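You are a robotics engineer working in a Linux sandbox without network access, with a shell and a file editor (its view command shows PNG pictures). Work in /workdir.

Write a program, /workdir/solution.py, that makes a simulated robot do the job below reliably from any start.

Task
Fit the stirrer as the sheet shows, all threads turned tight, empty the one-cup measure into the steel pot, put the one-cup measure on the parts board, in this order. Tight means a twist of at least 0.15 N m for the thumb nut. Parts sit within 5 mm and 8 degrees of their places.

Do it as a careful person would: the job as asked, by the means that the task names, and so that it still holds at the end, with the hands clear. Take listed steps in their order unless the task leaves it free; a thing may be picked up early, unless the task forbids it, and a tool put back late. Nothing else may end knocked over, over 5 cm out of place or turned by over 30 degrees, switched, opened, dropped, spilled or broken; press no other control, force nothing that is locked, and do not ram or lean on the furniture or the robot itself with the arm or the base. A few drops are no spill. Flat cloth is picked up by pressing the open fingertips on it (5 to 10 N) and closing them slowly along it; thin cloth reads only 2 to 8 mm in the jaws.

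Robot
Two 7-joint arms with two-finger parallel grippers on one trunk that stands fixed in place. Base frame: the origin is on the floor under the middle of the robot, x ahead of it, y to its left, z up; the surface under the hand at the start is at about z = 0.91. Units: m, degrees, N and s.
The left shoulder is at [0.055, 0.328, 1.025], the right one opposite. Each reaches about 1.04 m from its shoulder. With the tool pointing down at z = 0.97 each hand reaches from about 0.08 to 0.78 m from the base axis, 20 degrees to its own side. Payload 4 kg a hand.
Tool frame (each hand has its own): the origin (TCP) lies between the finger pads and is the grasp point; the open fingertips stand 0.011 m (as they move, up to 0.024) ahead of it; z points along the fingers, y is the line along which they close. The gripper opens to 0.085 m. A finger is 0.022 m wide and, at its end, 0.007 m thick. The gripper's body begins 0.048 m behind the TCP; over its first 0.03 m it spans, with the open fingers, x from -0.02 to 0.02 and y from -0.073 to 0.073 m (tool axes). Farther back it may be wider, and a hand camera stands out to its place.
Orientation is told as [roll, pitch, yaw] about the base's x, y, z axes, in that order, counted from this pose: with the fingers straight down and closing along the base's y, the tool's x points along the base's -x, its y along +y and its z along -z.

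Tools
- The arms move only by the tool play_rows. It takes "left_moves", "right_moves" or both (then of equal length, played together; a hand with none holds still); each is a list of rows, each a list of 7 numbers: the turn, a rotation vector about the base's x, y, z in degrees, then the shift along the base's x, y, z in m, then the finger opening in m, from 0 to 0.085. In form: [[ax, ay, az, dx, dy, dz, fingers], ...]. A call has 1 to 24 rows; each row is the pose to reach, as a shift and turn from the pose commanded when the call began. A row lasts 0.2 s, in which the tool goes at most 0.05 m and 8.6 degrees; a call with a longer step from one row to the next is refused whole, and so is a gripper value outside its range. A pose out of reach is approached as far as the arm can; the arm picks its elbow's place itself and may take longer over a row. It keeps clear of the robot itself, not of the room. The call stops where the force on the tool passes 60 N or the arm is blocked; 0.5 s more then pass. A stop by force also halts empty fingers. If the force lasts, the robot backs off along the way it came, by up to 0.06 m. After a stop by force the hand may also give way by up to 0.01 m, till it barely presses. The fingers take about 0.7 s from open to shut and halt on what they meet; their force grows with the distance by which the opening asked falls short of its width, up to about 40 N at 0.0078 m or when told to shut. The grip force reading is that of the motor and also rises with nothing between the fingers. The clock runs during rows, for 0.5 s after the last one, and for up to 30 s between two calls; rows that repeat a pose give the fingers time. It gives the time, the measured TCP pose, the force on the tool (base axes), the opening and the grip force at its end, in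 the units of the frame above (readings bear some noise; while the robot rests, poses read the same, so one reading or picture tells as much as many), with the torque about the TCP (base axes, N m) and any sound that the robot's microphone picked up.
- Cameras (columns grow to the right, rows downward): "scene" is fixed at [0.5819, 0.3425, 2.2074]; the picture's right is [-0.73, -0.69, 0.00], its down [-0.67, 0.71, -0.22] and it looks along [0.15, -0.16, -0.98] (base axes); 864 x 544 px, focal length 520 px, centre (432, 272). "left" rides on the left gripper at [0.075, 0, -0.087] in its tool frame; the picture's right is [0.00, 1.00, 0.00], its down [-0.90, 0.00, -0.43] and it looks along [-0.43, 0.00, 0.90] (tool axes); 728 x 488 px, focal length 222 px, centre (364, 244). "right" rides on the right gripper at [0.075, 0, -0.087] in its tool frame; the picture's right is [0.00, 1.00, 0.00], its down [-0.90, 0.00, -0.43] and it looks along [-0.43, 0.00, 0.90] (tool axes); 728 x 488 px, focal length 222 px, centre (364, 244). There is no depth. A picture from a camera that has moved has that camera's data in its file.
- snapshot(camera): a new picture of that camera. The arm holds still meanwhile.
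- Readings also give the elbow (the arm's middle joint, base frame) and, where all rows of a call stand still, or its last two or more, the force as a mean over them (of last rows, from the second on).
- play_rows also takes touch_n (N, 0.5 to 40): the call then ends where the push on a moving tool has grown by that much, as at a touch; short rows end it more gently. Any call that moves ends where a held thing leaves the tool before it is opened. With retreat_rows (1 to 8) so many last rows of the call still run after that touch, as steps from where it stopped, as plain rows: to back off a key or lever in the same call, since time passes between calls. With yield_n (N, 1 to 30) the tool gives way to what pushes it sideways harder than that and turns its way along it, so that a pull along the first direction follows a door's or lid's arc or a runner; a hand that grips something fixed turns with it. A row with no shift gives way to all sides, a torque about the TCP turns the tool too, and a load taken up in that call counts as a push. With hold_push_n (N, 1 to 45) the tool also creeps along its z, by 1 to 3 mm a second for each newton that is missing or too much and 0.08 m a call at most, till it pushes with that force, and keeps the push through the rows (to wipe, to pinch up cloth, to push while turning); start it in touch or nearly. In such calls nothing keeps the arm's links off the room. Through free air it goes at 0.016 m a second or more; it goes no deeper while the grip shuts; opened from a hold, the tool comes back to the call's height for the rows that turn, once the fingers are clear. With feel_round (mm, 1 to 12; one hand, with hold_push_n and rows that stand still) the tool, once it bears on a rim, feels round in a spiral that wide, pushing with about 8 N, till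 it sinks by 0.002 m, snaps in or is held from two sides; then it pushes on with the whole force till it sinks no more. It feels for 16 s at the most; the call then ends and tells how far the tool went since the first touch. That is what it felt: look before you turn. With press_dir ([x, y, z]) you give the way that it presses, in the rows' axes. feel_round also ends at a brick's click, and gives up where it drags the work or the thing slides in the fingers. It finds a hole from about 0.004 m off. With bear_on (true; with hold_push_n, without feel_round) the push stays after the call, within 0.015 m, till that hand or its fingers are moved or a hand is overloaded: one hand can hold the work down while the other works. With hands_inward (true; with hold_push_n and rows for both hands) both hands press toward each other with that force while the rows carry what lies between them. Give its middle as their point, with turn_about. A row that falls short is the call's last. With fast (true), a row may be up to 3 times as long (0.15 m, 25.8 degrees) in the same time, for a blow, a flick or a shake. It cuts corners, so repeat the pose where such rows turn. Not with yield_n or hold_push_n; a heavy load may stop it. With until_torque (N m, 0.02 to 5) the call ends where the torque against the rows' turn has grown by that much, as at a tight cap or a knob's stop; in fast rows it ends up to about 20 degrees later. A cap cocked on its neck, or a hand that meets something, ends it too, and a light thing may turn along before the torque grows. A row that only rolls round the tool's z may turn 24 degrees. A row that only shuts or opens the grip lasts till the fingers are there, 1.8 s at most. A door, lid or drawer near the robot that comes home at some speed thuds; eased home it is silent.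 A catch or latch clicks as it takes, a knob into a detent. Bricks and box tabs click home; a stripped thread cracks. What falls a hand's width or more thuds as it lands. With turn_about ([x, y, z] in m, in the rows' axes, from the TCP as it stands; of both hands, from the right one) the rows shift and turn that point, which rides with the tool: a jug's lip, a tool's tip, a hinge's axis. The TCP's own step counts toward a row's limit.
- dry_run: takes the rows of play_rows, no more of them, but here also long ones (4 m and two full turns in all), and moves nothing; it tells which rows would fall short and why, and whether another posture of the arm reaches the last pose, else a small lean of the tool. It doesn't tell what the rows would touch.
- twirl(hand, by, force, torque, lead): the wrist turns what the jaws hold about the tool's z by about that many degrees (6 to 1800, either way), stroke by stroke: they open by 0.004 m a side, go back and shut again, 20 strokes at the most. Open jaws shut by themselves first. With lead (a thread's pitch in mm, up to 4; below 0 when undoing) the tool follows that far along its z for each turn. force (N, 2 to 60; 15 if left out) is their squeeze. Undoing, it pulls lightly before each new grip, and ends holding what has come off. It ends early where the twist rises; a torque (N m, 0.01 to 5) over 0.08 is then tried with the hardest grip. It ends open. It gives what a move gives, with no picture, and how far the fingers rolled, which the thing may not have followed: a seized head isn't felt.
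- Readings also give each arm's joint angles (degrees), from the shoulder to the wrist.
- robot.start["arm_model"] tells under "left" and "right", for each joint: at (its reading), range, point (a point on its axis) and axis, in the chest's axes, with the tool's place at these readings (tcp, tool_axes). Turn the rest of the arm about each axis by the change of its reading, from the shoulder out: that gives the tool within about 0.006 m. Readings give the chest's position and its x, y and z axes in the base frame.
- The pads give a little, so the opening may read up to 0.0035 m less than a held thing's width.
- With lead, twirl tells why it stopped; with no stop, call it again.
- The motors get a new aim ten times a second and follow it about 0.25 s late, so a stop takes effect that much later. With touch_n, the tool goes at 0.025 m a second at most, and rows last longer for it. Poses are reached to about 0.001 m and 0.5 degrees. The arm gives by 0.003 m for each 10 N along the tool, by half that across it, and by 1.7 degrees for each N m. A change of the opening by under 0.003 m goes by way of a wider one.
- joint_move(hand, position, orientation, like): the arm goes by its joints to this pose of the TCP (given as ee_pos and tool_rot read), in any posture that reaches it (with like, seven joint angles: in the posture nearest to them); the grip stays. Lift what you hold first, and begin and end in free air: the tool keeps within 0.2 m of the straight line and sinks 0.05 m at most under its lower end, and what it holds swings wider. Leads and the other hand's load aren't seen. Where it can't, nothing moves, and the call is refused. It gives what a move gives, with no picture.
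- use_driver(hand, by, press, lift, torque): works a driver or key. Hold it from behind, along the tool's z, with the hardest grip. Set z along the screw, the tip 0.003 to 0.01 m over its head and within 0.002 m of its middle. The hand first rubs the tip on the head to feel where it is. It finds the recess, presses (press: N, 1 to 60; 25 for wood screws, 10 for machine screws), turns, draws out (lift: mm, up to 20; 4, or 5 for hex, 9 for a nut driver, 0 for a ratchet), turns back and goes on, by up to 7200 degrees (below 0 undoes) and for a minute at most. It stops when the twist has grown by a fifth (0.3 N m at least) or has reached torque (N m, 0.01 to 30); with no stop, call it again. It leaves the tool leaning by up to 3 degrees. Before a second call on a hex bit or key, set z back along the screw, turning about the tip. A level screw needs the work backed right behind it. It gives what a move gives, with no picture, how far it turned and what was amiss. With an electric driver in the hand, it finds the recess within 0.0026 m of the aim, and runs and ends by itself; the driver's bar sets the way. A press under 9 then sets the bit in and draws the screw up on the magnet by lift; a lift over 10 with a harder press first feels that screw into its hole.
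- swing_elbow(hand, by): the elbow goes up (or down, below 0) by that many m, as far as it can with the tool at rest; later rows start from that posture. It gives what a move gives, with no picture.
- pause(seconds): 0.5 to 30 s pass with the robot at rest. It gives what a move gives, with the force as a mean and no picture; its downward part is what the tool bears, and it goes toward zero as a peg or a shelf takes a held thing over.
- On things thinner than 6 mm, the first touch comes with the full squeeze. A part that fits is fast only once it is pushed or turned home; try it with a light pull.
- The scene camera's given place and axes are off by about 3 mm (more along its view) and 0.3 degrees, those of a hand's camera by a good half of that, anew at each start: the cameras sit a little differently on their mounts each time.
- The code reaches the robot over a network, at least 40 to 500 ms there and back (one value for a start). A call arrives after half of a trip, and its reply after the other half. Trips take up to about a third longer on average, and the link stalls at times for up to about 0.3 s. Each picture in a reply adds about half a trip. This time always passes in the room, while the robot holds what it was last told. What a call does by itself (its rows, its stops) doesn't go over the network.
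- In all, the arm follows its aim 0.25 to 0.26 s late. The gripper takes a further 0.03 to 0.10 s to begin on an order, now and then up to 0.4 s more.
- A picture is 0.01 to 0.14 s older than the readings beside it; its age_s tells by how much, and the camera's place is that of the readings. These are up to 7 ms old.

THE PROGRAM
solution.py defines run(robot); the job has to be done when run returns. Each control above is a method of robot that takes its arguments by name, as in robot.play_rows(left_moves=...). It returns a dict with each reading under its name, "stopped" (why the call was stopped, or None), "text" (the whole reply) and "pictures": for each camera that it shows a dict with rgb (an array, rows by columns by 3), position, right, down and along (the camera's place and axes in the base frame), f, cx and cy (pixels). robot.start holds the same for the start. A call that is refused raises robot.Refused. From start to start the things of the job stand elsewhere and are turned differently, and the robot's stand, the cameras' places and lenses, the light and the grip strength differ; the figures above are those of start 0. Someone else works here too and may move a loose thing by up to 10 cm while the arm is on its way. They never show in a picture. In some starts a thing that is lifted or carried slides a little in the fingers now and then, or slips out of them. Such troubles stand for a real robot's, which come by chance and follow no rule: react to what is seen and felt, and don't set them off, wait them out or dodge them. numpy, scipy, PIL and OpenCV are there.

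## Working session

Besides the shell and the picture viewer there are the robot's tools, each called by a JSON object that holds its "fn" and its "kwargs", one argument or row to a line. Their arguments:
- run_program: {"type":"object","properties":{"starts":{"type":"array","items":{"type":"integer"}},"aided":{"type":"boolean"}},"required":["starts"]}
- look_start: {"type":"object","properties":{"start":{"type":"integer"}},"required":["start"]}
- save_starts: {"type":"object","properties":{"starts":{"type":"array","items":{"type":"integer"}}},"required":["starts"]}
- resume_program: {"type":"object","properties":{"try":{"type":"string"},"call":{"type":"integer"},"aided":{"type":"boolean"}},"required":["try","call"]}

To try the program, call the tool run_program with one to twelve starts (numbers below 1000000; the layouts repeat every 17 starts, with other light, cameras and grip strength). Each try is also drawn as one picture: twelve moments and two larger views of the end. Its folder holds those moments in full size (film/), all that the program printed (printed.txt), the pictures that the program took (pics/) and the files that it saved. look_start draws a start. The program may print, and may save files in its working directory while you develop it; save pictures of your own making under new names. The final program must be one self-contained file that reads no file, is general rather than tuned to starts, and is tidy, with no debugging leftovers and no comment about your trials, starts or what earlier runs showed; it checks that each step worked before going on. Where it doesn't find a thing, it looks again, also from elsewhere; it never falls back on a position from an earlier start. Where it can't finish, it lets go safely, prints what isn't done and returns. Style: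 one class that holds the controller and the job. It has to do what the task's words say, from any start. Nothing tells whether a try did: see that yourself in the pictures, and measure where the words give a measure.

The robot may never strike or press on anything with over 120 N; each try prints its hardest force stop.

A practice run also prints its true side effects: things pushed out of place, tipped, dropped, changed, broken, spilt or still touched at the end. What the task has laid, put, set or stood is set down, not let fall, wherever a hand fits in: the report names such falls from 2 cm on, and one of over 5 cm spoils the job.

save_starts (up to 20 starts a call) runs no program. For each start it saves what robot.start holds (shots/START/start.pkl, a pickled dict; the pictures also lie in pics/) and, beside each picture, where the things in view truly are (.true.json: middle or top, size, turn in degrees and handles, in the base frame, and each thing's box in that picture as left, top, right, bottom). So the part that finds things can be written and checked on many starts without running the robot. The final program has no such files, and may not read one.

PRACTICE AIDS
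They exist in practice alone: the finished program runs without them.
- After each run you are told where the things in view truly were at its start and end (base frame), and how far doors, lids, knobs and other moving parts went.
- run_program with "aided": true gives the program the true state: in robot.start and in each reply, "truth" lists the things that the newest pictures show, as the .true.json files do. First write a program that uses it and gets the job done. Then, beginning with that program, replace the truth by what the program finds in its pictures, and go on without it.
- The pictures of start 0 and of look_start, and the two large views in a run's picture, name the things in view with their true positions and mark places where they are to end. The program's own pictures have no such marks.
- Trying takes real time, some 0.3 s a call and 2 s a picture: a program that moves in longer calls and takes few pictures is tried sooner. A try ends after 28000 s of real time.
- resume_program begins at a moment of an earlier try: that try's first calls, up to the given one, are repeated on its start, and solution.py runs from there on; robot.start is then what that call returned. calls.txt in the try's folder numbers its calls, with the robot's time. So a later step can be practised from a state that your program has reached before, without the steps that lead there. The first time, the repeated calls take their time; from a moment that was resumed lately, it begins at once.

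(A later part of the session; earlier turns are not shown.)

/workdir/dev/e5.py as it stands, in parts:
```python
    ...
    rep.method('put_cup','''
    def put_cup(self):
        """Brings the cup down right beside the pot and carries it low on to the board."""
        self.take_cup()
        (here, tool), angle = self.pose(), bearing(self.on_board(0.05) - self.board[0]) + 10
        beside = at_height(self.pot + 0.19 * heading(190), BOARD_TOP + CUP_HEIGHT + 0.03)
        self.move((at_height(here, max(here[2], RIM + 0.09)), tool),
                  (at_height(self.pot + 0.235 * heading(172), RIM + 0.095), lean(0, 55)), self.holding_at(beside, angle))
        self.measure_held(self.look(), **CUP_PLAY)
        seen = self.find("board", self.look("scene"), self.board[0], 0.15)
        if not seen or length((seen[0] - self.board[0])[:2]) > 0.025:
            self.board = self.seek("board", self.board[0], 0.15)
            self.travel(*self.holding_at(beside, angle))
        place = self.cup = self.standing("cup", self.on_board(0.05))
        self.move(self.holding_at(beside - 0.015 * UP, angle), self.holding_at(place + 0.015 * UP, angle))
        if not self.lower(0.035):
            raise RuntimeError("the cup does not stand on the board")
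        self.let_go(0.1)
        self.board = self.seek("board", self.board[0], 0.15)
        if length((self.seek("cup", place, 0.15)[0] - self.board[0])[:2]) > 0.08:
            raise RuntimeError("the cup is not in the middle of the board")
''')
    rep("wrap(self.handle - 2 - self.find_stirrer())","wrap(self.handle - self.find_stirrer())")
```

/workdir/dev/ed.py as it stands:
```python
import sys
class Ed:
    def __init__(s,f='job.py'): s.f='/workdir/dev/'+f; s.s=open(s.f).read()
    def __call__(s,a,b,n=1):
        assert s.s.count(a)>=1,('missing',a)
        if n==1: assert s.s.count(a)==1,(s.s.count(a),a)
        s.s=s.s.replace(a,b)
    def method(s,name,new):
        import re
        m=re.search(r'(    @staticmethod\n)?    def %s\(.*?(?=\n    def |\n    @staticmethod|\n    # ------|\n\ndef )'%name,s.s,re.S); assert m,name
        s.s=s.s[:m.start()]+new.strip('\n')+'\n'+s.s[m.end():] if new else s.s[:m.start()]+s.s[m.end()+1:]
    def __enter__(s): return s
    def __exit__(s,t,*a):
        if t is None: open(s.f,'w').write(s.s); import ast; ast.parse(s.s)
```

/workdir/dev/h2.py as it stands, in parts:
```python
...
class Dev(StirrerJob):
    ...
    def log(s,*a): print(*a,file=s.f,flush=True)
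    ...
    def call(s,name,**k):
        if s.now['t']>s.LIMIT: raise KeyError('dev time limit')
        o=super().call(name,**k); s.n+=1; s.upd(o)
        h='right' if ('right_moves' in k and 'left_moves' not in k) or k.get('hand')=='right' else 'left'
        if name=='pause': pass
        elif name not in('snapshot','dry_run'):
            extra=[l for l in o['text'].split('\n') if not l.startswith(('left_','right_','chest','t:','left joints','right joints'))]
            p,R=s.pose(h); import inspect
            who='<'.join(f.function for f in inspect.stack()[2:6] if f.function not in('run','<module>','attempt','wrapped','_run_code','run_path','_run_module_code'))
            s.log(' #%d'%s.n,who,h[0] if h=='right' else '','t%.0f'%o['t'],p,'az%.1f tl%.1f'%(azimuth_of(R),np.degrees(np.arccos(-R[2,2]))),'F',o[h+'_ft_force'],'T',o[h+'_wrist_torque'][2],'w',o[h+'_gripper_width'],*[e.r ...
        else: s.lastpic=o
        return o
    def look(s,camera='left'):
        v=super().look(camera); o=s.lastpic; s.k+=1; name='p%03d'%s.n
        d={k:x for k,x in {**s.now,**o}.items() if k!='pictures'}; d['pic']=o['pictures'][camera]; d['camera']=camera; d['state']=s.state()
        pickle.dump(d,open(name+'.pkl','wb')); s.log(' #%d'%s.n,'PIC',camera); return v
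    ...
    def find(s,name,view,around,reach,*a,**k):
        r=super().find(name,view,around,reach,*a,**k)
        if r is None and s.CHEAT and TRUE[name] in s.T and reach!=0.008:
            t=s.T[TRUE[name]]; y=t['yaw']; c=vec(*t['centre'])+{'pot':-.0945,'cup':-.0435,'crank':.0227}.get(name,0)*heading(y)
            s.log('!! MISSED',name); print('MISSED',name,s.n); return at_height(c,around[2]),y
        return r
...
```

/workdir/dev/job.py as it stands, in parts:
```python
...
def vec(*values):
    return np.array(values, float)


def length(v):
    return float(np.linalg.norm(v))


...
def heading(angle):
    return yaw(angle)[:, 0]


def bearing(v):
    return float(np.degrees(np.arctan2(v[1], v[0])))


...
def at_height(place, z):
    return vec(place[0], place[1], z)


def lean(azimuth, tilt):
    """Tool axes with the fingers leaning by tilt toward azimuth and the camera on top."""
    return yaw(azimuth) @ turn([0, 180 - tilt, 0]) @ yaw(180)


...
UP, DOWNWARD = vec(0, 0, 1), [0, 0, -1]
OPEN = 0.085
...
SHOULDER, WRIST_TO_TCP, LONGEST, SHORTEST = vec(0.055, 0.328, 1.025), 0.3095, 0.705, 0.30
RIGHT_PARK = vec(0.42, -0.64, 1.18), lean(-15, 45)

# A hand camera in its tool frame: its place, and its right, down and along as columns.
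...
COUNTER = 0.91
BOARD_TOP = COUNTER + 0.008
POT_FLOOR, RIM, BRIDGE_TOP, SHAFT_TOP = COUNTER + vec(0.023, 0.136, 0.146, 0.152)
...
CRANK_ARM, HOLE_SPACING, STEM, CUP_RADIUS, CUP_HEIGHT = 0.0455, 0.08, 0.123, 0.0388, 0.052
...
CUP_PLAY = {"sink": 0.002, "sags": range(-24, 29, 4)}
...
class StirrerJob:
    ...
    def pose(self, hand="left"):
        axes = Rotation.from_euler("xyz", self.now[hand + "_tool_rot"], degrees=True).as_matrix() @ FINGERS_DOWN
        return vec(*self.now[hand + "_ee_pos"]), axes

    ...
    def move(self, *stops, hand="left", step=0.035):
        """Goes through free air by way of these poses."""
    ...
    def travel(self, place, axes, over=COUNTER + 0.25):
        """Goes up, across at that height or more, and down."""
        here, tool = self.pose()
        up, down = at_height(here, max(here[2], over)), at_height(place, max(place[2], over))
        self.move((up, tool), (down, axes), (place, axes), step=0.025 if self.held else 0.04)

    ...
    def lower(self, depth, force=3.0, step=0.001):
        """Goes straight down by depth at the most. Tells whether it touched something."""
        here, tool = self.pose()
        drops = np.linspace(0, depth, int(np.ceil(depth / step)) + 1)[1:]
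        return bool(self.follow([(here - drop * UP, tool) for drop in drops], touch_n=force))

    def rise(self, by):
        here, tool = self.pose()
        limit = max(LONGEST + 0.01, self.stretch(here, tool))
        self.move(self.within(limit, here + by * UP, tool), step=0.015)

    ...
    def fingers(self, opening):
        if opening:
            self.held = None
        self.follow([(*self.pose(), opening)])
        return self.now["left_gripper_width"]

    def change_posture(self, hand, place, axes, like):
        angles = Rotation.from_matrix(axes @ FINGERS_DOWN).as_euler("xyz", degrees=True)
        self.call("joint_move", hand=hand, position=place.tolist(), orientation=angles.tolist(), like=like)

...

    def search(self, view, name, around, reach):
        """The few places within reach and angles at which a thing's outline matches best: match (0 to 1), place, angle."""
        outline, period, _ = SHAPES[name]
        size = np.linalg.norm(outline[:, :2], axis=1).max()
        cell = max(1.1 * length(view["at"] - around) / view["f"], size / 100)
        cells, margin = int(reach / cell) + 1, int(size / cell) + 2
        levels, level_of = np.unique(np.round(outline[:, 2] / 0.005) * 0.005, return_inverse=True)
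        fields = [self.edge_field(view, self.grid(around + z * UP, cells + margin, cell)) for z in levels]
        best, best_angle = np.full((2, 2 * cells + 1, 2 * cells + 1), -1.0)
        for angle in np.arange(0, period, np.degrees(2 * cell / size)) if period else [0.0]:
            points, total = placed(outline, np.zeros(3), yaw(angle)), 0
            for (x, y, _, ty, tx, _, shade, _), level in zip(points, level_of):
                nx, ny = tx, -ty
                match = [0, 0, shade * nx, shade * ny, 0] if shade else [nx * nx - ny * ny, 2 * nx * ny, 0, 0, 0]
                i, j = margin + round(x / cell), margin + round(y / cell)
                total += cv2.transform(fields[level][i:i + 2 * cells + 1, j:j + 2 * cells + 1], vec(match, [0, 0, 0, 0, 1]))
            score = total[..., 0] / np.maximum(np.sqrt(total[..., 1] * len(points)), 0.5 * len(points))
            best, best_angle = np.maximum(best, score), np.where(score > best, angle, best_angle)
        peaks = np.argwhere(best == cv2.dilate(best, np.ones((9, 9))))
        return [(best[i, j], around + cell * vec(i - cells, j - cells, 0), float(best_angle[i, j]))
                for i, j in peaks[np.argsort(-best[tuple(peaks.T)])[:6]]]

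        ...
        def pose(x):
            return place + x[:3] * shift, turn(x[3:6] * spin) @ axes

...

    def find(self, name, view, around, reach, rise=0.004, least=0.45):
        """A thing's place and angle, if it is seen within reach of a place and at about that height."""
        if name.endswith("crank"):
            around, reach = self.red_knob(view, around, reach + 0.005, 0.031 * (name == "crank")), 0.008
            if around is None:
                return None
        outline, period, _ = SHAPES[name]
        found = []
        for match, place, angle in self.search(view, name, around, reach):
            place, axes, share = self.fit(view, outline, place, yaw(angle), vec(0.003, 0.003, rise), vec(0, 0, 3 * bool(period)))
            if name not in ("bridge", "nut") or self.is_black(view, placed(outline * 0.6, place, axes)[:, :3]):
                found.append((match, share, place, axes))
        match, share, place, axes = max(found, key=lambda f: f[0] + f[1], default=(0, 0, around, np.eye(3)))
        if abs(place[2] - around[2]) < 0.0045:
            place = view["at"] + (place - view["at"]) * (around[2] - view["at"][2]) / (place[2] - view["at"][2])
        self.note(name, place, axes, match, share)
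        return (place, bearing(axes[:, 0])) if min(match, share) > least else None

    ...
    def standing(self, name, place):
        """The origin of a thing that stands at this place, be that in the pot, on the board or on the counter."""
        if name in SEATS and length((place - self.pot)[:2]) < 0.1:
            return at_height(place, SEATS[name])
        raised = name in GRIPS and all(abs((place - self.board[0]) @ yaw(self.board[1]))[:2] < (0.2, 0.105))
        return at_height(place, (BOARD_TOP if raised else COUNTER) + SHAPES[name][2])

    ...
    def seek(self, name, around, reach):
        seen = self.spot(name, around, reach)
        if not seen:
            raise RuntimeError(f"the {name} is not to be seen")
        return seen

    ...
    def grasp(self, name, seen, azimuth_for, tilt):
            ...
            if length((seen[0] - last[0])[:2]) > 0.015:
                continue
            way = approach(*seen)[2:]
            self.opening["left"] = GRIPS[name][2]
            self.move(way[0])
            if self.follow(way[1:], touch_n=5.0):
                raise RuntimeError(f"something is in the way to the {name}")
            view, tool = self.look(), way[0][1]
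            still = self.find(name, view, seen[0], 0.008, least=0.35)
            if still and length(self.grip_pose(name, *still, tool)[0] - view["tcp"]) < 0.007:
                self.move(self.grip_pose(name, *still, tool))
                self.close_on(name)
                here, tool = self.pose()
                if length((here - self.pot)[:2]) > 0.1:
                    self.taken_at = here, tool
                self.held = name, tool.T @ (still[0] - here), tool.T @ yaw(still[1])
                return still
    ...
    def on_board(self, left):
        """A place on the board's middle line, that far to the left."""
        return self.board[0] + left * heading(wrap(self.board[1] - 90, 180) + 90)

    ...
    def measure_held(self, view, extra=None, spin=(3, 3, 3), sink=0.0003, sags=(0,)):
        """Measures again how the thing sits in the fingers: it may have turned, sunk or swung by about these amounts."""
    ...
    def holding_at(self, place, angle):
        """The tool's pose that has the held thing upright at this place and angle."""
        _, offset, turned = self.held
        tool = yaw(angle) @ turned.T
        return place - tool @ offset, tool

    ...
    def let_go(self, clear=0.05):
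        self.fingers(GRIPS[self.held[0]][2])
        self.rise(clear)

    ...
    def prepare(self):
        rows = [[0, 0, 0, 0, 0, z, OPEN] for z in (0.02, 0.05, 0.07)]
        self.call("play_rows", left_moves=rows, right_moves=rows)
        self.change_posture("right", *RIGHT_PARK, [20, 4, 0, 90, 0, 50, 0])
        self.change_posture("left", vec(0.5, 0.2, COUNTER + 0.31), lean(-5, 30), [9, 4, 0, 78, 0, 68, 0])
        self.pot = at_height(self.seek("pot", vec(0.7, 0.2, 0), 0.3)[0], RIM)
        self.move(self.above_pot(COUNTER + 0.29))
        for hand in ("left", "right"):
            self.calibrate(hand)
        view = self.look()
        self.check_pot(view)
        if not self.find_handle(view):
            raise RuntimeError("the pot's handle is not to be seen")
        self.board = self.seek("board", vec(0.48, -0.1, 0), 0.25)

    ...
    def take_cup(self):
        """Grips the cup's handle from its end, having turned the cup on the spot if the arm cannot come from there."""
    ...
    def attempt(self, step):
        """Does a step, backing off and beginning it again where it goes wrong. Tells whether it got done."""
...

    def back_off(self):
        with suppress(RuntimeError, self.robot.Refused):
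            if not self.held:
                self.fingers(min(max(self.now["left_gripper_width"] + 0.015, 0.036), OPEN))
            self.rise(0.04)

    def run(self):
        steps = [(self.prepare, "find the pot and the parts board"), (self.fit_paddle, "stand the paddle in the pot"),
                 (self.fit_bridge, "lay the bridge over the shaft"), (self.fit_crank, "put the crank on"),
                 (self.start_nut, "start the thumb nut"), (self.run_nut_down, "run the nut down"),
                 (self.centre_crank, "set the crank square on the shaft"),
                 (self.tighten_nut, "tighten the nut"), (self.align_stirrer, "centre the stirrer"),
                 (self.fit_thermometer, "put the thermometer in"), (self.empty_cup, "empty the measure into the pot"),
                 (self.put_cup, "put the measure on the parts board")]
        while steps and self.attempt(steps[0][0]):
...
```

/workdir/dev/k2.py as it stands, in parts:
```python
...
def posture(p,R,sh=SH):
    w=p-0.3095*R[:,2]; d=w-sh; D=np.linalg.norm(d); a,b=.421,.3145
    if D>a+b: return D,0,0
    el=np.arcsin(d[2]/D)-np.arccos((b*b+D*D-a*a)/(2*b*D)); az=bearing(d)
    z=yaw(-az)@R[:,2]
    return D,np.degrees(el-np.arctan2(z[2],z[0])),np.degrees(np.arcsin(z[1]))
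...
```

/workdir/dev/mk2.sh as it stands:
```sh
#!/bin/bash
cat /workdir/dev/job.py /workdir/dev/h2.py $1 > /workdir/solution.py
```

```bash
cd /workdir; for r in 117 127 133; do echo "--- $r"; sed -n '/== put_cup/,$p' runs/039_start$r/log.txt | grep -v 'PIC\|TRUE\|truth' | sed -n '4,14p' | sed 's/  */ /g' | cut -c1-330; done; python3 - <<'E'
import pickle,glob
for r in (117,127,133,123,109,124):
    fs=sorted(glob.glob(f'/workdir/runs/039_start{r}/p*.pkl'))
    for f in fs[-4:]:
        d=pickle.load(open(f,'rb')); print(r,f[-8:],d['camera'],d['left_ee_pos'],d['left_joint angles'])
E
```

```text
--- 117
 #47 lower<put_cup t126 [ 0.5463 -0.0415 0.9895] az-77.5 tl78.1 F [-0.3, -0.5, 0.4] T -0.03 w 0.0174 stopped in row 4 TOUCH
 #48 fingers<let_go<put_cup t128 [ 0.5464 -0.0413 0.9894] az-77.4 tl78.1 F [-0.1, 0.4, -0.4] T 0.02 w 0.045
 #49 move<rise<let_go<put_cup t130 [ 0.5472 -0.0402 1.0903] az-77.4 tl78.0 F [0.7, -0.4, -0.5] T -0.01 w 0.0455
 #50 move<travel<spot<seek t140 [ 0.4694 -0.1489 1.2135] az-21.4 tl33.9 F [0.5, 0.1, 0.4] T 0.0 w 0.0852 left hand out of reach, approached as far as the arm can: row 15 (row 15: joint 7 at its end (1 is at the shoulder); short by 0.009 m and 4.0 degrees)
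!! put_cup RuntimeError('the left hand did not get where it should (out of reach)')
 #51 fingers<back_off t141 [ 0.4696 -0.1486 1.2139] az-21.5 tl33.9 F [0.0, 0.0, -0.4] T 0.01 w 0.0852
 #52 move<rise<back_off t142 [ 0.4694 -0.1486 1.2169] az-22.0 tl33.9 F [0.2, -0.5, 0.2] T 0.02 w 0.0852 left hand out of reach, approached as far as the arm can: row 2 (row 2: joint 7 at its end (1 is at the shoulder); short by 0.01 m and 0.0 degrees)
== put_cup from call 52
 #53 move<travel<spot<seek t144 [ 0.4659 -0.1394 1.215 ] az-21.1 tl33.1 F [0.6, -0.1, -0.9] T 0.0 w 0.0852 left hand out of reach, approached as far as the arm can: row 2 (row 2: joint 7 at its end (1 is at the shoulder); short by 0.011 m and 2.0 degrees)
!! put_cup RuntimeError('the left hand did not get where it should (out of reach)')
 #54 fingers<back_off t144 [ 0.4662 -0.1393 1.2149] az-21.1 tl33.0 F [-0.7, 1.2, 0.1] T 0.0 w 0.0852
--- 127
 #52 lower<put_cup t132 [ 0.4425 -0.1206 0.9832] az-81.1 tl54.9 F [1.2, 0.0, 0.3] T 0.03 w 0.0181 stopped in row 6 TOUCH
 #53 fingers<let_go<put_cup t133 [ 0.4425 -0.1207 0.9833] az-81.1 tl54.4 F [-0.1, 0.1, 0.7] T -0.01 w 0.0448
 #54 move<rise<let_go<put_cup t136 [ 0.4432 -0.1203 1.0831] az-81.2 tl54.4 F [-0.2, -0.3, -0.2] T 0.0 w 0.0448
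 #55 move<travel<spot<seek t138 [ 0.4221 -0.1474 1.1747] az-66.6 tl48.8 F [-0.8, 0.4, -0.6] T -0.02 w 0.085 left hand out of reach, approached as far as the arm can: row 6 (row 6: joint 1, 5 at its end (1 is at the shoulder); short by 0.01 m and 4.0 degrees)
!! put_cup RuntimeError('the left hand did not get where it should (out of reach)')
 #56 fingers<back_off t139 [ 0.4222 -0.1472 1.1747] az-66.7 tl48.8 F [-0.8, 0.8, -0.7] T 0.04 w 0.085
 #57 move<rise<back_off t140 [ 0.4219 -0.1469 1.2145] az-66.7 tl48.8 F [-0.5, 0.0, 0.5] T -0.02 w 0.085
== put_cup from call 57
 #58 move<travel<spot<seek t142 [ 0.4205 -0.146 1.2143] az-65.7 tl48.9 F [0.2, -0.7, 0.3] T -0.05 w 0.085 left hand out of reach, approached as far as the arm can: row 3 (row 3: joint 1, 5 at its end (1 is at the shoulder); short by 0.009 m and 6.0 degrees)
!! put_cup RuntimeError('the left hand did not get where it should (out of reach)')
 #59 fingers<back_off t142 [ 0.4205 -0.146 1.2145] az-65.7 tl48.9 F [-0.1, 0.5, 0.8] T -0.02 w 0.085
--- 133
 #93 lower<put_cup t241 [ 0.5003 -0.1077 0.982 ] az-81.4 tl55.6 F [-0.1, -0.7, 1.0] T 0.02 w 0.018 stopped in row 5 TOUCH
 #94 fingers<let_go<put_cup t242 [ 0.5002 -0.1077 0.982 ] az-81.4 tl55.5 F [-0.5, -0.3, -0.5] T 0.01 w 0.045
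 #95 move<rise<let_go<put_cup t245 [ 0.4995 -0.1079 1.0813] az-81.4 tl55.5 F [0.1, 0.0, -0.5] T 0.0 w 0.045
 #96 move<travel<spot<seek t249 [ 0.4081 -0.2248 1.2201] az-19.2 tl29.8 F [0.2, 0.1, -0.2] T 0.03 w 0.085
 #98 move<travel<spot<seek t252 [ 0.4098 -0.1743 1.2207] az-18.6 tl30.0 F [0.8, 0.4, 0.1] T 0.01 w 0.085
 #100 move<travel<spot<seek t257 [ 0.4091 -0.0737 1.2189] az-16.1 tl30.0 F [0.8, -0.4, -0.5] T -0.03 w 0.085
 #102 move<travel<spot<seek t262 [ 0.4082 -0.257 1.2186] az-19.5 tl30.2 F [-0.1, 0.2, -0.7] T -0.02 w 0.085 left hand out of reach, approached as far as the arm can: row 8 (row 8: joint 4 at its end (1 is at the shoulder); short by 0.007 m and 0.0 degrees)
!! put_cup RuntimeError('the left hand did not get where it should (out of reach)')
 #103 fingers<back_off t263 [ 0.4084 -0.2573 1.2189] az-19.5 tl30.3 F [-0.7, 0.0, -0.3] T 0.01 w 0.085
 #104 move<rise<back_off t265 [ 0.3976 -0.224 1.2594] az-19.5 tl30.3 F [-0.5, 0.1, -0.5] T 0.0 w 0.085
== put_cup from call 104
117 p035.pkl left [0.715, 0.2122, 1.166] [16.0, 32.4, -26.7, 68.0, 70.0, 74.5, -87.8]
117 p042.pkl left [0.7142, 0.2118, 1.1497] [24.6, 34.7, -17.8, 87.1, 95.5, 75.6, -118.2]
117 p044.pkl left [0.618, 0.1829, 1.0039] [-48.9, 66.6, -64.5, 89.6, 151.7, -46.4, -70.1]
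117 p045.pkl scene [0.618, 0.1829, 1.0039] [-48.9, 66.6, -64.5, 89.6, 151.7, -46.4, -70.1]
127 p040.pkl left [0.6129, 0.1583, 1.167] [64.2, 25.1, 33.9, 79.8, 42.3, 64.6, -85.3]
127 p047.pkl left [0.6167, 0.1583, 1.1428] [64.4, 26.7, 33.4, 83.7, 45.9, 61.6, -91.2]
127 p049.pkl left [0.5212, 0.1289, 0.9956] [130.6, -42.9, 118.5, 110.3, 147.5, -36.7, -76.0]
127 p050.pkl scene [0.5212, 0.1289, 0.9956] [130.6, -42.9, 118.5, 110.3, 147.5, -36.7, -76.0]
133 p113.pkl left [0.4091, -0.1734, 1.2197] [43.5, 38.1, -66.0, 43.4, 66.1, 100.3, -59.8]
133 p115.pkl left [0.4088, -0.0757, 1.2193] [21.3, 28.4, -75.2, 64.2, 56.8, 94.1, -65.0]
133 p120.pkl left [0.4106, -0.1748, 1.2207] [42.8, 39.2, -69.8, 43.4, 69.2, 101.2, -60.3]
133 p122.pkl left [0.4084, -0.0746, 1.2209] [20.7, 29.9, -78.8, 63.7, 59.2, 96.2, -66.0]
123 p072.pkl left [0.3595, -0.1626, 1.2197] [-79.4, -36.4, -99.4, 52.1, -28.7, 86.6, -20.3]
123 p076.pkl left [0.3594, -0.0632, 1.2197] [-65.3, -26.8, -90.3, 70.3, -20.1, 78.8, -16.3]
123 p078.pkl left [0.3588, 0.0381, 1.222] [-43.3, -19.5, -70.2, 82.8, -10.7, 74.3, -15.8]
123 p080.pkl left [0.3609, -0.1619, 1.2195] [-80.0, -35.9, -100.9, 51.9, -27.9, 86.5, -20.7]
109 p073.pkl left [0.3602, -0.093, 1.2209] [86.7, 13.4, 26.5, 67.7, 15.0, 78.4, -44.5]
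109 p077.pkl left [0.3597, 0.0087, 1.2187] [85.8, 0.0, 24.8, 82.5, 21.3, 76.3, -46.7]
109 p079.pkl left [0.3596, 0.1082, 1.2207] [85.9, -11.5, 25.6, 91.0, 27.0, 79.3, -48.2]
109 p081.pkl left [0.3589, -0.0929, 1.2205] [87.3, 13.1, 26.9, 68.3, 15.0, 77.9, -44.7]
124 p043.pkl left [0.5178, 0.3324, 1.0062] [108.1, -105.8, 61.0, 99.2, 43.1, 70.1, 51.1]
124 p044.pkl scene [0.5178, 0.3324, 1.0062] [108.1, -105.8, 61.0, 99.2, 43.1, 70.1, 51.1]
124 p050.pkl left [0.3771, 0.0376, 1.2193] [93.2, -2.1, 35.1, 84.0, 22.4, 76.3, -45.2]
124 p052.pkl left [0.3735, 0.0898, 1.2195] [91.8, -9.5, 32.1, 89.6, 27.1, 77.4, -47.8]
```

```bash
cd /workdir; python3 - <<'E'
import pickle,glob,numpy as np
np.set_printoptions(precision=0,suppress=True,linewidth=200)
d=pickle.load(open('shots/3/start.pkl','rb')); m=d['arm_model']['left']
print([j['range'] for j in (m['joints'] if 'joints' in m else m)] if not isinstance(m,dict) or 'joints' in m else m.keys())
for r in sorted(glob.glob('runs/03[568]_*')):
    fs=sorted(glob.glob(r+'/p*.pkl'))
    st=sorted((int(f.split('_')[-1][:-4]),f) for f in glob.glob(r+'/state_empty_cup*'))
    if not st: continue
    A=[(int(f[-7:-4]),pickle.load(open(f,'rb'))['left_joint angles']) for f in fs]
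    a=np.array([x for n,x in A if n<=st[0][0]+2]); b=np.array([x for n,x in A if n>st[0][0]+2])
    print(r[5:],'min',a.min(0),'max',a.max(0),'| cup min',b.min(0),'max',b.max(0))
E
```

```text
dict_keys(['at', 'range', 'point', 'axis', 'slides', 'tcp', 'tool_axes'])
035_start117 min [  -9.  -19.  -60.   35.  -31.   14. -114.] max [75. 69. 26. 97. 64. 89. 59.] | cup min [ -29.   31.  -98.   66.   74.   30. -142.] max [ 18.  77. -31. 123. 165.  85. -73.]
035_start118 min [ -16.  -20.  -58.   35.  -12.   11. -113.] max [65. 60.  8. 96. 63. 82. 59.] | cup min [-140.  -50. -135.   66.  -98.   21.  -75.] max [ -88.  -22. -100.  119.   10.   76.  131.]
035_start120 min [ -22.  -21.  -56.   40.  -22.   16. -100.] max [ 73.  49.  31. 104.  45.  80.  74.] | cup min [-34. -55. -27.  82. -43. -15. -96.] max [136.  40. 112. 130.  67. 100. 148.]
035_start124 min [ -34.  -22.  -85.   56.  -20.   13. -122.] max [ 55.  44.  15. 120.  70.  88.  78.] | cup min [ -70.   10. -101.   98.    9.    8. -150.] max [ 22.  74. -10. 140. 149.  71. -18.]
035_start125 min [ -36.  -22.  -59.   42.  -16.   13. -119.] max [ 73.  55.  42. 104.  58. 104.  44.] | cup min [ -17.  -55.  -49.   88.  -33.  -12. -101.] max [140.  29. 106. 134.  75.  75. 100.]
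035_start128 min [ -39.  -23.  -60.   51.  -18.   14. -115.] max [ 59.  48.   8. 110.  58.  84.  58.] | cup min [-108.  -50. -107.   93.  -61.  -18.  -88.] max [130. -18.  90. 138.  20.  39. 106.]
035_start129 min [ -34.  -22.  -59.   48.  -16.   15. -112.] max [ 62.  51.   3. 106.  56.  86.  49.] | cup min [-134.  -55. -122.   89. -117.   21.  -84.] max [ 98.  24. 110. 142.  28. 109. 155.]
035_start130 min [ -21.  -21.  -50.   44.  -27.   15. -106.] max [ 63.  45.  29. 114.  55.  80.  84.] | cup min [-32. -52.  22.  87. -58.  11. -81.] max [117.  42.  94. 127.  50.  97. 142.]
035_start132 min [ -37.  -23.  -62.   53.  -17.   11. -112.] max [ 64.  45.  16. 110.  55.  83.  67.] | cup min [ -46.   16. -109.   82.  -45.   35. -130.] max [  8.  89.   5. 142. 142.  98. 142.]
036_start119 min [ -13.  -19.  -57.   38.   -7.   19. -124.] max [76. 60.  8. 98. 77. 86. 52.] | cup min [-36.  22. -85.  76. -53.  11. -98.] max [ 28.  35.  28. 112.  66.  97. 154.]
036_start122 min [  -8.  -19.  -62.   37.  -10.   26. -131.] max [ 69.  62.   3. 114. 116.  91.  42.] | cup min [   0.   11.  -22.   78.    7.  -90. -146.] max [ 78.  38.  88. 133.  88.  73. -18.]
036_start123 min [ -40.  -23.  -64.   60.  -18.   14. -117.] max [ 65.  47.  -3. 105.  57.  87.  43.] | cup min [-111.  -78.  -62.   98.  -95.   53.   10.] max [-30.  26. -36. 130.   6.  98. 141.]
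036_start127 min [  -8.  -20.  -47.   31.  -12.   22. -102.] max [84. 56. 22. 97. 50. 94. 47.] | cup min [ -15.  -50.  -90.   78.  -17.   34. -133.] max [117.  61. 111. 130. 169.  88. 102.]
038_start117 min [ -18.  -19.  -60.   36.  -16.   13. -115.] max [74. 69. 13. 97. 65. 90. 53.] | cup min [-122.  -60. -143.   65.    4.   28.  -80.] max [-79.  38. -96. 109.  46.  93. -44.]
038_start118 min [ -16.  -19.  -58.   35.  -12.   10. -116.] max [66. 61.  8. 96. 66. 82. 57.] | cup min [-143.  -49. -142.   57.  -87.   20.  -81.] max [ -87.  -22. -102.  117.   16.   81.  119.]
038_start123 min [ -27.  -21.  -69.   60.  -12.   11. -118.] max [ 63.  48.  -0. 109.  58.  88.  37.] | cup min [-100.  -66.  -65.   62.  -98.   57.   -4.] max [-19.  22. -12. 133.   4. 110. 148.]
038_start124 min [ -25.  -20.  -55.   59.  -22.   10. -119.] max [ 57.  40.  16. 120.  62.  85.  79.] | cup min [ -22.  -62.  -19.   83.    4.   -3. -148.] max [106.  21.  84. 140. 100.  77.  40.]
038_start128 min [ -32.  -22.  -64.   50.  -15.   12. -116.] max [ 56.  48.   2. 110.  60.  84.  54.] | cup min [-108.  -50. -120.   72.    1.    4.  -84.] max [-54.  36. -92. 128.  45.  75.  -2.]
038_start131 min [ -26.  -21.  -59.   48.  -11.   19. -110.] max [ 63.  55.  -2. 100.  57.  89.  41.] | cup min [ -30.  -65.  -69.   59.    7.   -9. -101.] max [ 98.  27.  94. 126.  72.  94.  84.]
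038_start133 min [  -9.  -19.  -57.   27.  -13.   28. -110.] max [78. 67. 11. 96. 63. 97. 46.] | cup min [-124.  -61. -146.   28.  -96.   41.  -85.] max [-91. -22. -99. 110.   9.  96. 112.]
```

```bash
cd /workdir/dev; cat > e6.py <<'E'
from ed import *
with Ed() as rep:
    rep.method('put_cup','''
    def put_cup(self):
        """Brings the cup down right beside the pot, the hand steep while it swings round, and carries it low to the board."""
        self.take_cup()
        (here, tool), angle = self.pose(), bearing(self.on_board(0.05) - self.board[0]) + 15
        beside = at_height(self.pot + 0.19 * heading(190), BOARD_TOP + CUP_HEIGHT + 0.03)
        self.move((at_height(here, max(here[2], RIM + 0.09)), tool),
                  (at_height(self.pot + 0.23 * heading(175), RIM + 0.095), lean(20, 45)),
                  (at_height(self.pot + 0.235 * heading(175), COUNTER + 0.16), lean(-20, 25)),
                  (at_height(self.pot + 0.215 * heading(172), COUNTER + 0.145), lean(-65, 40)), self.holding_at(beside, angle))
        self.measure_held(self.look(), **CUP_PLAY)
        if self.board_has_moved():
            self.travel(*self.holding_at(beside, angle))
        place = self.cup = self.standing("cup", self.on_board(0.05))
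        self.move(self.holding_at(beside - 0.015 * UP, angle), self.holding_at(place + 0.015 * UP, angle))
        if not self.lower(0.035):
            raise RuntimeError("the cup does not stand on the board")
        self.let_go()
        self.opening["left"] = OPEN
        self.move((self.pose()[0] + 0.1 * UP, lean(angle + 180, 35)))
        seen = self.find("cup", self.look(), place, 0.15) or self.seek("cup", place, 0.15)
        self.board_has_moved()
        if length((seen[0] - self.board[0])[:2]) > 0.08:
            raise RuntimeError("the cup is not in the middle of the board")

    def board_has_moved(self):
        """Checks the board in the scene camera and, if it is not where it was, finds it again."""
        seen = self.find("board", self.look("scene"), self.board[0], 0.15)
        moved = not seen or length((seen[0] - self.board[0])[:2]) > 0.03
        if moved:
            self.board = self.seek("board", self.board[0], 0.15)
        return moved
''')
    rep('''    def search(self, view, name, around, reach):
        """The few places within reach and angles at which a thing's outline matches best: match (0 to 1), place, angle."""''',
    '''    def search(self, view, name, around, reach, near=None):
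        """The few places within reach, and angles (any, or near one), where an outline matches best: match, place, angle."""''')
    rep('''        for angle in np.arange(0, period, np.degrees(2 * cell / size)) if period else [0.0]:
''','''        span = (0, period) if near is None else (near - 10, near + 10)
        for angle in np.arange(*span, np.degrees(2 * cell / size)) if period else [0.0]:
''')
    rep("def find(self, name, view, around, reach, rise=0.004, least=0.45):","def find(self, name, view, around, reach, rise=0.004, least=0.45, near=None):")
    rep("in self.search(view, name, around, reach):","in self.search(view, name, around, reach, near):")
    rep("still = self.find(name, view, seen[0], 0.008, least=0.35)","still = self.find(name, view, seen[0], 0.008, least=0.35, near=seen[1])")
    rep('''RIGHT_PARK = vec(0.42, -0.64, 1.18), lean(-15, 45)
''','''# Poses and joint angles: where the left arm starts its work from, and where the right one keeps out of the way.
LEFT_HOME, LEFT_POSTURE = (vec(0.5, 0.2, 1.22), lean(-5, 30)), [9, 4, 0, 78, 0, 68, 0]
RIGHT_PARK, RIGHT_POSTURE = (vec(0.42, -0.64, 1.18), lean(-15, 45)), [20, 4, 0, 90, 0, 50, 0]
''')
    rep('''        self.change_posture("right", *RIGHT_PARK, [20, 4, 0, 90, 0, 50, 0])
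        self.change_posture("left", vec(0.5, 0.2, COUNTER + 0.31), lean(-5, 30), [9, 4, 0, 78, 0, 68, 0])
''','''        self.change_posture("right", *RIGHT_PARK, RIGHT_POSTURE)
        self.change_posture("left", *LEFT_HOME, LEFT_POSTURE)
''')
    rep.method('back_off','''
    def back_off(self):
        """Gets the hand clear and, if the arm has wound itself up, brings it back to its first posture."""
        with suppress(RuntimeError, self.robot.Refused):
            if not self.held:
                self.fingers(min(max(self.now["left_gripper_width"] + 0.015, 0.036), OPEN))
            self.rise(0.04)
        if not self.held and max(abs(vec(*self.now["left_joint angles"]) - LEFT_POSTURE)[:6]) > 110:
            with suppress(RuntimeError, self.robot.Refused):
                self.rise(max(LEFT_HOME[0][2] - self.pose()[0][2], 0.01))
            if self.pose()[0][2] > RIM + 0.12:
                with suppress(self.robot.Refused):
                    self.change_posture("left", *LEFT_HOME, LEFT_POSTURE)
''')
E
python3 e6.py
cat > x5.py <<'E'

def run(robot):
    s=Dev(robot)
    try:
        for n in ('prepare','fit_paddle','empty_cup','put_cup'):
            if not s.attempt(getattr(s,n)): break
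        s.log('END',s.now['left_joint angles'])
        s.back_off(); s.log('END',s.now['left_joint angles'])
    except (RuntimeError,KeyError) as e: print('FAILED',repr(e))
E
python3 - <<'E'
from ed import *
with Ed('h2.py') as rep:
    rep("'w',o[h+'_gripper_width'],*[","'w',o[h+'_gripper_width'],*(['J',np.round(o[h+'_joint angles']).astype(int)] if 'cup' in who or name=='joint_move' else []),*[")
E
./mk2.sh x5.py; python3 -c "
import pickle;d=pickle.load(open('/workdir/shots/3/start.pkl','rb'));print(d['arm_model']['left']['range'])"
```

```text
[[-175.0, 175.0], [-126.0, 126.0], [-175.0, 175.0], [2.0, 145.0], [-175.0, 175.0], [-117.0, 117.0], [-175.0, 175.0]]
```

{"fn": "run_program", "kwargs": {
  "starts": [123,109,124,117,133,127]
}}

```text
start 123: the program ran to its end; ended at 181 s after 75 calls; force stops 0; side effects: none; picture: runs/040_start123/film.png
truly, at the start (base frame, m): stirring paddle middle [0.412, 0.014, 0.992], turned -42.0 degrees; stirrer bridge middle [0.494, -0.179, 0.934], turned -87.0 degrees; crank arm middle [0.369, -0.128, 0.94], turned -79.0 degrees; milk thermometer middle [0.401, -0.279, 0.98], turned -87.0 degrees; thumb nut middle [0.391, -0.208, 0.926], turned -87.0 degrees; one-cup measure middle [0.396, 0.307, 0.936], turned 159.0 degrees; steel pot middle [0.711, 0.116, 1.0], turned -64.0 degrees; parts board top [0.42, -0.111, 0.918], turned -87.0 degrees; kitchen scale tare button middle [0.574, 0.43, 0.929], slid to -0.0 (shut 0.0, open 0.002); parts board middle [0.42, -0.111, 0.939], turned -87.0 degrees; glass measuring jug middle [0.657, -0.273, 0.968], turned -78.0 degrees; short wooden spoon middle [0.66, 0.362, 0.918], turned 0.0 degrees; kitchen scale middle [0.66, 0.485, 0.919], turned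 -90.0 degrees; black pot trivet middle [0.67, 0.2, 0.919], turned -90.0 degrees; top left drawer unit drawer middle [0.522, 0.272, 0.779], slid to 0.0 (shut 0.0, open 0.475); milk bottle cap middle [0.749, -0.148, 1.158], turned -90.0 degrees
truly, at the end (base frame, m): stirring paddle middle [0.67, 0.198, 1.007], turned -63.0 degrees; stirrer bridge middle [0.494, -0.179, 0.934], turned -87.0 degrees; crank arm middle [0.369, -0.128, 0.94], turned -78.0 degrees; milk thermometer middle [0.401, -0.279, 0.98], turned -87.0 degrees; thumb nut middle [0.391, -0.208, 0.926], turned -86.0 degrees; one-cup measure middle [0.406, -0.024, 0.944], turned 107.0 degrees; steel pot middle [0.711, 0.116, 1.0], turned -64.0 degrees; parts board top [0.42, -0.111, 0.918], turned -86.0 degrees; parts board middle [0.42, -0.111, 0.939], turned -86.0 degrees; orange bottle cap middle [0.693, -0.677, 1.085], turned 178.0 degrees; orange bottle cap middle [0.74, -0.616, 1.085], turned -128.0 degrees; small milk bottle middle [0.693, -0.677, 1.0], turned 178.0 degrees; small milk bottle middle [0.74, -0.616, 1.0], turned -128.0 degrees; lid middle [0.653, -0.935, 1.141], turned -152.0 degrees; milk bottle cap middle [0.749, -0.148, 1.158], turned -90.0 degrees; cream carton middle [0.653, -0.935, 1.026], turned -152.0 degrees
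truly, parts that move: kitchen scale tare button slides from 0 (shut) to 2 (open) mm: -0 at the start, -0 to -0 on the way, -0 at the end; top left drawer unit drawer slides from 0 (shut) to 475 (open) mm: 0 at the start, 0 to 0 on the way, 0 at the end; dial turns from 0 (shut) to 355 (open) degrees: 0 at the start, 0 to 0 on the way, 0 at the end

start 109: the program ran to its end; ended at 179 s after 75 calls; force stops 0; side effects: none; picture: runs/040_start109/film.png
truly, at the start (base frame, m): stirring paddle middle [0.403, 0.083, 0.992], turned -45.0 degrees; stirrer bridge middle [0.473, -0.114, 0.934], turned -90.0 degrees; crank arm middle [0.351, -0.055, 0.94], turned -82.0 degrees; milk thermometer middle [0.374, -0.209, 0.98], turned -90.0 degrees; thumb nut middle [0.368, -0.137, 0.926], turned -90.0 degrees; one-cup measure middle [0.404, 0.341, 0.936], turned 68.0 degrees; steel pot middle [0.711, 0.116, 1.0], turned -64.0 degrees; parts board top [0.403, -0.042, 0.918], turned -90.0 degrees; kitchen scale tare button middle [0.574, 0.43, 0.929], slid to -0.0 (shut 0.0, open 0.002); glass measuring jug middle [0.657, -0.273, 0.968], turned -78.0 degrees; parts board middle [0.403, -0.042, 0.939], turned -90.0 degrees; short wooden spoon middle [0.66, 0.362, 0.918], turned 0.0 degrees; kitchen scale middle [0.66, 0.485, 0.919], turned -90.0 degrees; black pot trivet middle [0.67, 0.2, 0.919], turned -90.0 degrees; top left drawer unit drawer middle [0.522, 0.272, 0.779], slid to 0.0 (shut 0.0, open 0.475); milk bottle cap middle [0.749, -0.148, 1.158], turned -90.0 degrees
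truly, at the end (base frame, m): stirring paddle middle [0.67, 0.2, 1.007], turned -62.0 degrees; stirrer bridge middle [0.473, -0.114, 0.934], turned -90.0 degrees; crank arm middle [0.351, -0.055, 0.94], turned -82.0 degrees; milk thermometer middle [0.374, -0.209, 0.98], turned -90.0 degrees; thumb nut middle [0.368, -0.137, 0.926], turned -90.0 degrees; one-cup measure middle [0.394, 0.048, 0.944], turned 102.0 degrees; steel pot middle [0.711, 0.116, 1.0], turned -64.0 degrees; parts board top [0.403, -0.042, 0.918], turned -90.0 degrees; parts board middle [0.403, -0.042, 0.939], turned -90.0 degrees; orange bottle cap middle [0.693, -0.677, 1.085], turned 178.0 degrees; orange bottle cap middle [0.74, -0.616, 1.085], turned -128.0 degrees; small milk bottle middle [0.693, -0.677, 1.0], turned 178.0 degrees; small milk bottle middle [0.74, -0.616, 1.0], turned -128.0 degrees; lid middle [0.653, -0.935, 1.141], turned -152.0 degrees; cream carton middle [0.653, -0.935, 1.026], turned -152.0 degrees; milk bottle cap middle [0.749, -0.148, 1.158], turned -90.0 degrees
truly, parts that move: kitchen scale tare button slides from 0 (shut) to 2 (open) mm: -0 at the start, -0 to -0 on the way, -0 at the end; top left drawer unit drawer slides from 0 (shut) to 475 (open) mm: 0 at the start, 0 to 0 on the way, 0 at the end; dial turns from 0 (shut) to 355 (open) degrees: 0 at the start, 0 to 0 on the way, 0 at the end
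solution.py:1111: RuntimeWarning: invalid value encountered in arccos
  s.log(' #%d'%s.n,who,h[0] if h=='right' else '','t%.0f'%o['t'],p,'az%.1f tl%.1f'%(azimuth_of(R),np.degrees(np.arccos(-R[2,2]))),'F',o[h+'_ft_force'],'T',o[h+'_wrist_torque'][2],'w',o[h+'_gripper_width'],*(['J',np.round(o[h+'_joint angles']).astype(int)] if 'cup' in who or name=='joint_move' else []),*[e.replace("(left hand): ","").replace("the force on the tool changed by as much as was asked; the commanded pose now lies on the row's line, as far along as the tool got","TOUCH").replace("the torque grew by the amount asked; the commanded pose is now the measured one","TORQUE")[:260] for e in extra])

start 124: the program ran to its end; ended at 174 s after 73 calls; force stops 0; side effects: none; picture: runs/040_start124/film.png
truly, at the start (base frame, m): stirring paddle middle [0.469, 0.163, 0.992], turned -41.0 degrees; stirrer bridge middle [0.551, -0.029, 0.934], turned -86.0 degrees; crank arm middle [0.426, 0.022, 0.94], turned -78.0 degrees; milk thermometer middle [0.459, -0.13, 0.98], turned -86.0 degrees; thumb nut middle [0.448, -0.059, 0.926], turned -86.0 degrees; one-cup measure middle [0.456, 0.379, 0.936], turned -165.0 degrees; steel pot middle [0.761, 0.216, 1.0], turned -64.0 degrees; parts board top [0.477, 0.038, 0.918], turned -86.0 degrees; kitchen scale tare button middle [0.624, 0.53, 0.929], slid to -0.0 (shut 0.0, open 0.002); parts board middle [0.477, 0.038, 0.939], turned -86.0 degrees; glass measuring jug middle [0.707, -0.173, 0.968], turned -78.0 degrees; black pot trivet middle [0.72, 0.3, 0.919], turned -90.0 degrees; top left drawer unit drawer middle [0.572, 0.372, 0.779], slid to 0.0 (shut 0.0, open 0.475); short wooden spoon middle [0.71, 0.462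, 0.918], turned 0.0 degrees; orange bottle cap middle [0.743, -0.577, 1.085], turned 178.0 degrees
truly, at the end (base frame, m): stirring paddle middle [0.719, 0.3, 1.007], turned -62.0 degrees; stirrer bridge middle [0.551, -0.029, 0.934], turned -86.0 degrees; crank arm middle [0.426, 0.022, 0.94], turned -78.0 degrees; milk thermometer middle [0.459, -0.13, 0.98], turned -86.0 degrees; thumb nut middle [0.448, -0.059, 0.926], turned -86.0 degrees; one-cup measure middle [0.463, 0.127, 0.944], turned 107.0 degrees; steel pot middle [0.761, 0.216, 1.0], turned -64.0 degrees; parts board top [0.477, 0.038, 0.918], turned -86.0 degrees; parts board middle [0.477, 0.038, 0.939], turned -86.0 degrees; orange bottle cap middle [0.743, -0.577, 1.085], turned 178.0 degrees; lid middle [0.703, -0.835, 1.141], turned -152.0 degrees; cream carton middle [0.703, -0.835, 1.026], turned -152.0 degrees; small milk bottle middle [0.743, -0.577, 1.0], turned 178.0 degrees; milk bottle cap middle [0.799, -0.048, 1.158], turned -90.0 degrees; orange bottle cap middle [0.79, -0.516, 1.085], turned -128.0 degrees; short whisk middle [0.82, 0.078, 0.937], turned 2.0 degrees
truly, parts that move: kitchen scale tare button slides from 0 (shut) to 2 (open) mm: -0 at the start, -0 to -0 on the way, -0 at the end; top left drawer unit drawer slides from 0 (shut) to 475 (open) mm: 0 at the start, 0 to 0 on the way, 0 at the end; dial turns from 0 (shut) to 355 (open) degrees: 0 at the start, 0 to 0 on the way, 0 at the end

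start 117: the program ran to its end; ended at 179 s after 68 calls; force stops 0; side effects: none; picture: runs/040_start117/film.png
truly, at the start (base frame, m): stirring paddle middle [0.562, -0.033, 0.992], turned -43.0 degrees; stirrer bridge middle [0.638, -0.228, 0.934], turned -88.0 degrees; crank arm middle [0.514, -0.173, 0.94], turned -80.0 degrees; milk thermometer middle [0.542, -0.326, 0.98], turned -88.0 degrees; thumb nut middle [0.534, -0.254, 0.926], turned -88.0 degrees; one-cup measure middle [0.552, 0.246, 0.936], turned -134.0 degrees; steel pot middle [0.861, 0.066, 1.0], turned -64.0 degrees; parts board top [0.566, -0.158, 0.918], turned -88.0 degrees; parts board middle [0.566, -0.158, 0.939], turned -88.0 degrees; kitchen scale tare button middle [0.724, 0.38, 0.929], slid to -0.0 (shut 0.0, open 0.002); cooker oven dial middle [0.44, 0.63, 0.833], turned to 0.0 degrees (shut 0.0, open 260.0)
truly, at the end (base frame, m): stirring paddle middle [0.82, 0.151, 1.007], turned -63.0 degrees; stirrer bridge middle [0.638, -0.228, 0.934], turned -88.0 degrees; crank arm middle [0.514, -0.173, 0.94], turned -80.0 degrees; milk thermometer middle [0.542, -0.326, 0.98], turned -88.0 degrees; thumb nut middle [0.534, -0.254, 0.926], turned -88.0 degrees; one-cup measure middle [0.551, -0.071, 0.944], turned 107.0 degrees; steel pot middle [0.861, 0.066, 1.0], turned -64.0 degrees; parts board top [0.566, -0.158, 0.918], turned -88.0 degrees; kitchen scale tare button middle [0.724, 0.38, 0.929], slid to -0.0 (shut 0.0, open 0.002); orange bottle cap middle [0.843, -0.727, 1.085], turned 178.0 degrees
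truly, parts that move: kitchen scale tare button slides from 0 (shut) to 2 (open) mm: -0 at the start, -0 to -0 on the way, -0 at the end; cooker oven dial turns from 0 (shut) to 260 (open) degrees: 0 at the start, 0 to 0 on the way, 0 at the end; dial turns from 0 (shut) to 355 (open) degrees: 0 at the start, 0 to 0 on the way, 0 at the end; top left drawer unit drawer slides from 0 (shut) to 475 (open) mm: 0 at the start, 0 to 0 on the way, 0 at the end; second left drawer unit drawer slides from 0 (shut) to 475 (open) mm: 0 at the start, 0 to 0 on the way, 0 at the end

start 133: the program ran to its end; ended at 175 s after 66 calls; force stops 0; side effects: none; picture: runs/040_start133/film.png
truly, at the start (base frame, m): stirring paddle middle [0.511, -0.099, 0.992], turned -46.0 degrees; stirrer bridge middle [0.576, -0.298, 0.934], turned -91.0 degrees; crank arm middle [0.455, -0.236, 0.94], turned -83.0 degrees; milk thermometer middle [0.475, -0.39, 0.98], turned -91.0 degrees; thumb nut middle [0.47, -0.318, 0.926], turned -91.0 degrees; one-cup measure middle [0.53, 0.211, 0.936], turned -120.0 degrees; steel pot middle [0.811, 0.016, 1.0], turned -64.0 degrees; parts board top [0.508, -0.224, 0.918], turned -91.0 degrees; parts board middle [0.508, -0.224, 0.939], turned -91.0 degrees; kitchen scale tare button middle [0.674, 0.33, 0.929], slid to -0.0 (shut 0.0, open 0.002); cooker oven dial middle [0.39, 0.58, 0.833], turned to 0.0 degrees (shut 0.0, open 260.0); glass measuring jug middle [0.757, -0.373, 0.968], turned -78.0 degrees; kitchen scale middle [0.76, 0.385, 0.919], turned -90.0 degrees
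truly, at the end (base frame, m): stirring paddle middle [0.772, 0.1, 1.007], turned -63.0 degrees; stirrer bridge middle [0.576, -0.298, 0.934], turned -91.0 degrees; crank arm middle [0.455, -0.236, 0.94], turned -83.0 degrees; milk thermometer middle [0.475, -0.39, 0.98], turned -91.0 degrees; thumb nut middle [0.47, -0.318, 0.926], turned -91.0 degrees; one-cup measure middle [0.5, -0.135, 0.944], turned 104.0 degrees; steel pot middle [0.811, 0.016, 1.0], turned -64.0 degrees; parts board top [0.508, -0.224, 0.918], turned -91.0 degrees; kitchen scale tare button middle [0.674, 0.33, 0.929], slid to -0.0 (shut 0.0, open 0.002); orange bottle cap middle [0.793, -0.777, 1.085], turned 178.0 degrees; short wooden spoon middle [0.76, 0.262, 0.918], turned 0.0 degrees; orange bottle cap middle [0.84, -0.716, 1.085], turned -128.0 degrees; kitchen scale middle [0.76, 0.385, 0.919], turned -90.0 degrees; small milk bottle middle [0.793, -0.777, 1.0], turned 178.0 degrees
truly, parts that move: kitchen scale tare button slides from 0 (shut) to 2 (open) mm: -0 at the start, -0 to -0 on the way, -0 at the end; cooker oven dial turns from 0 (shut) to 260 (open) degrees: 0 at the start, 0 to 0 on the way, 0 at the end; top left drawer unit drawer slides from 0 (shut) to 475 (open) mm: 0 at the start, 0 to 0 on the way, 0 at the end; dial turns from 0 (shut) to 355 (open) degrees: 0 at the start, 0 to 0 on the way, 0 at the end

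start 127: the program ran to its end; ended at 183 s after 76 calls; force stops 0; side effects: none; picture: runs/040_start127/film.png
truly, at the start (base frame, m): stirring paddle middle [0.452, -0.109, 0.992], turned -44.0 degrees; stirrer bridge middle [0.525, -0.305, 0.934], turned -89.0 degrees; crank arm middle [0.403, -0.248, 0.94], turned -81.0 degrees; milk thermometer middle [0.428, -0.401, 0.98], turned -89.0 degrees; thumb nut middle [0.421, -0.329, 0.926], turned -89.0 degrees; one-cup measure middle [0.469, 0.145, 0.936], turned 15.0 degrees; steel pot middle [0.761, 0.016, 1.0], turned -64.0 degrees; parts board top [0.454, -0.234, 0.918], turned -89.0 degrees; parts board middle [0.454, -0.234, 0.939], turned -89.0 degrees; kitchen scale tare button middle [0.624, 0.33, 0.929], slid to -0.0 (shut 0.0, open 0.002); glass measuring jug middle [0.707, -0.373, 0.968], turned -78.0 degrees; cooker oven dial middle [0.34, 0.58, 0.833], turned to 0.0 degrees (shut 0.0, open 260.0); kitchen scale middle [0.71, 0.385, 0.919], turned -90.0 degrees; short wooden spoon middle [0.71, 0.262, 0.918], turned 0.0 degrees; top left drawer unit drawer middle [0.572, 0.172, 0.779], slid to 0.0 (shut 0.0, open 0.475); milk bottle cap middle [0.799, -0.248, 1.158], turned -90.0 degrees
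truly, at the end (base frame, m): stirring paddle middle [0.72, 0.098, 1.007], turned -64.0 degrees; stirrer bridge middle [0.525, -0.305, 0.934], turned -89.0 degrees; crank arm middle [0.403, -0.248, 0.94], turned -81.0 degrees; milk thermometer middle [0.428, -0.401, 0.98], turned -89.0 degrees; thumb nut middle [0.421, -0.329, 0.926], turned -89.0 degrees; one-cup measure middle [0.443, -0.148, 0.944], turned 107.0 degrees; steel pot middle [0.761, 0.016, 1.0], turned -64.0 degrees; parts board top [0.454, -0.234, 0.918], turned -89.0 degrees; parts board middle [0.454, -0.234, 0.939], turned -89.0 degrees; orange bottle cap middle [0.743, -0.777, 1.085], turned 178.0 degrees; milk bottle cap middle [0.799, -0.248, 1.158], turned -90.0 degrees; orange bottle cap middle [0.79, -0.716, 1.085], turned -128.0 degrees; small milk bottle middle [0.743, -0.777, 1.0], turned 178.0 degrees; glass milk bottle middle [0.799, -0.248, 1.036], turned -90.0 degrees; small milk bottle middle [0.79, -0.716, 1.0], turned -128.0 degrees; glass measuring jug middle [0.707, -0.373, 0.968], turned -78.0 degrees
truly, parts that move: kitchen scale tare button slides from 0 (shut) to 2 (open) mm: -0 at the start, -0 to -0 on the way, -0 at the end; cooker oven dial turns from 0 (shut) to 260 (open) degrees: 0 at the start, 0 to 0 on the way, 0 at the end; top left drawer unit drawer slides from 0 (shut) to 475 (open) mm: 0 at the start, 0 to 0 on the way, 0 at the end; dial turns from 0 (shut) to 355 (open) degrees: 0 at the start, 0 to 0 on the way, 0 at the end
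```

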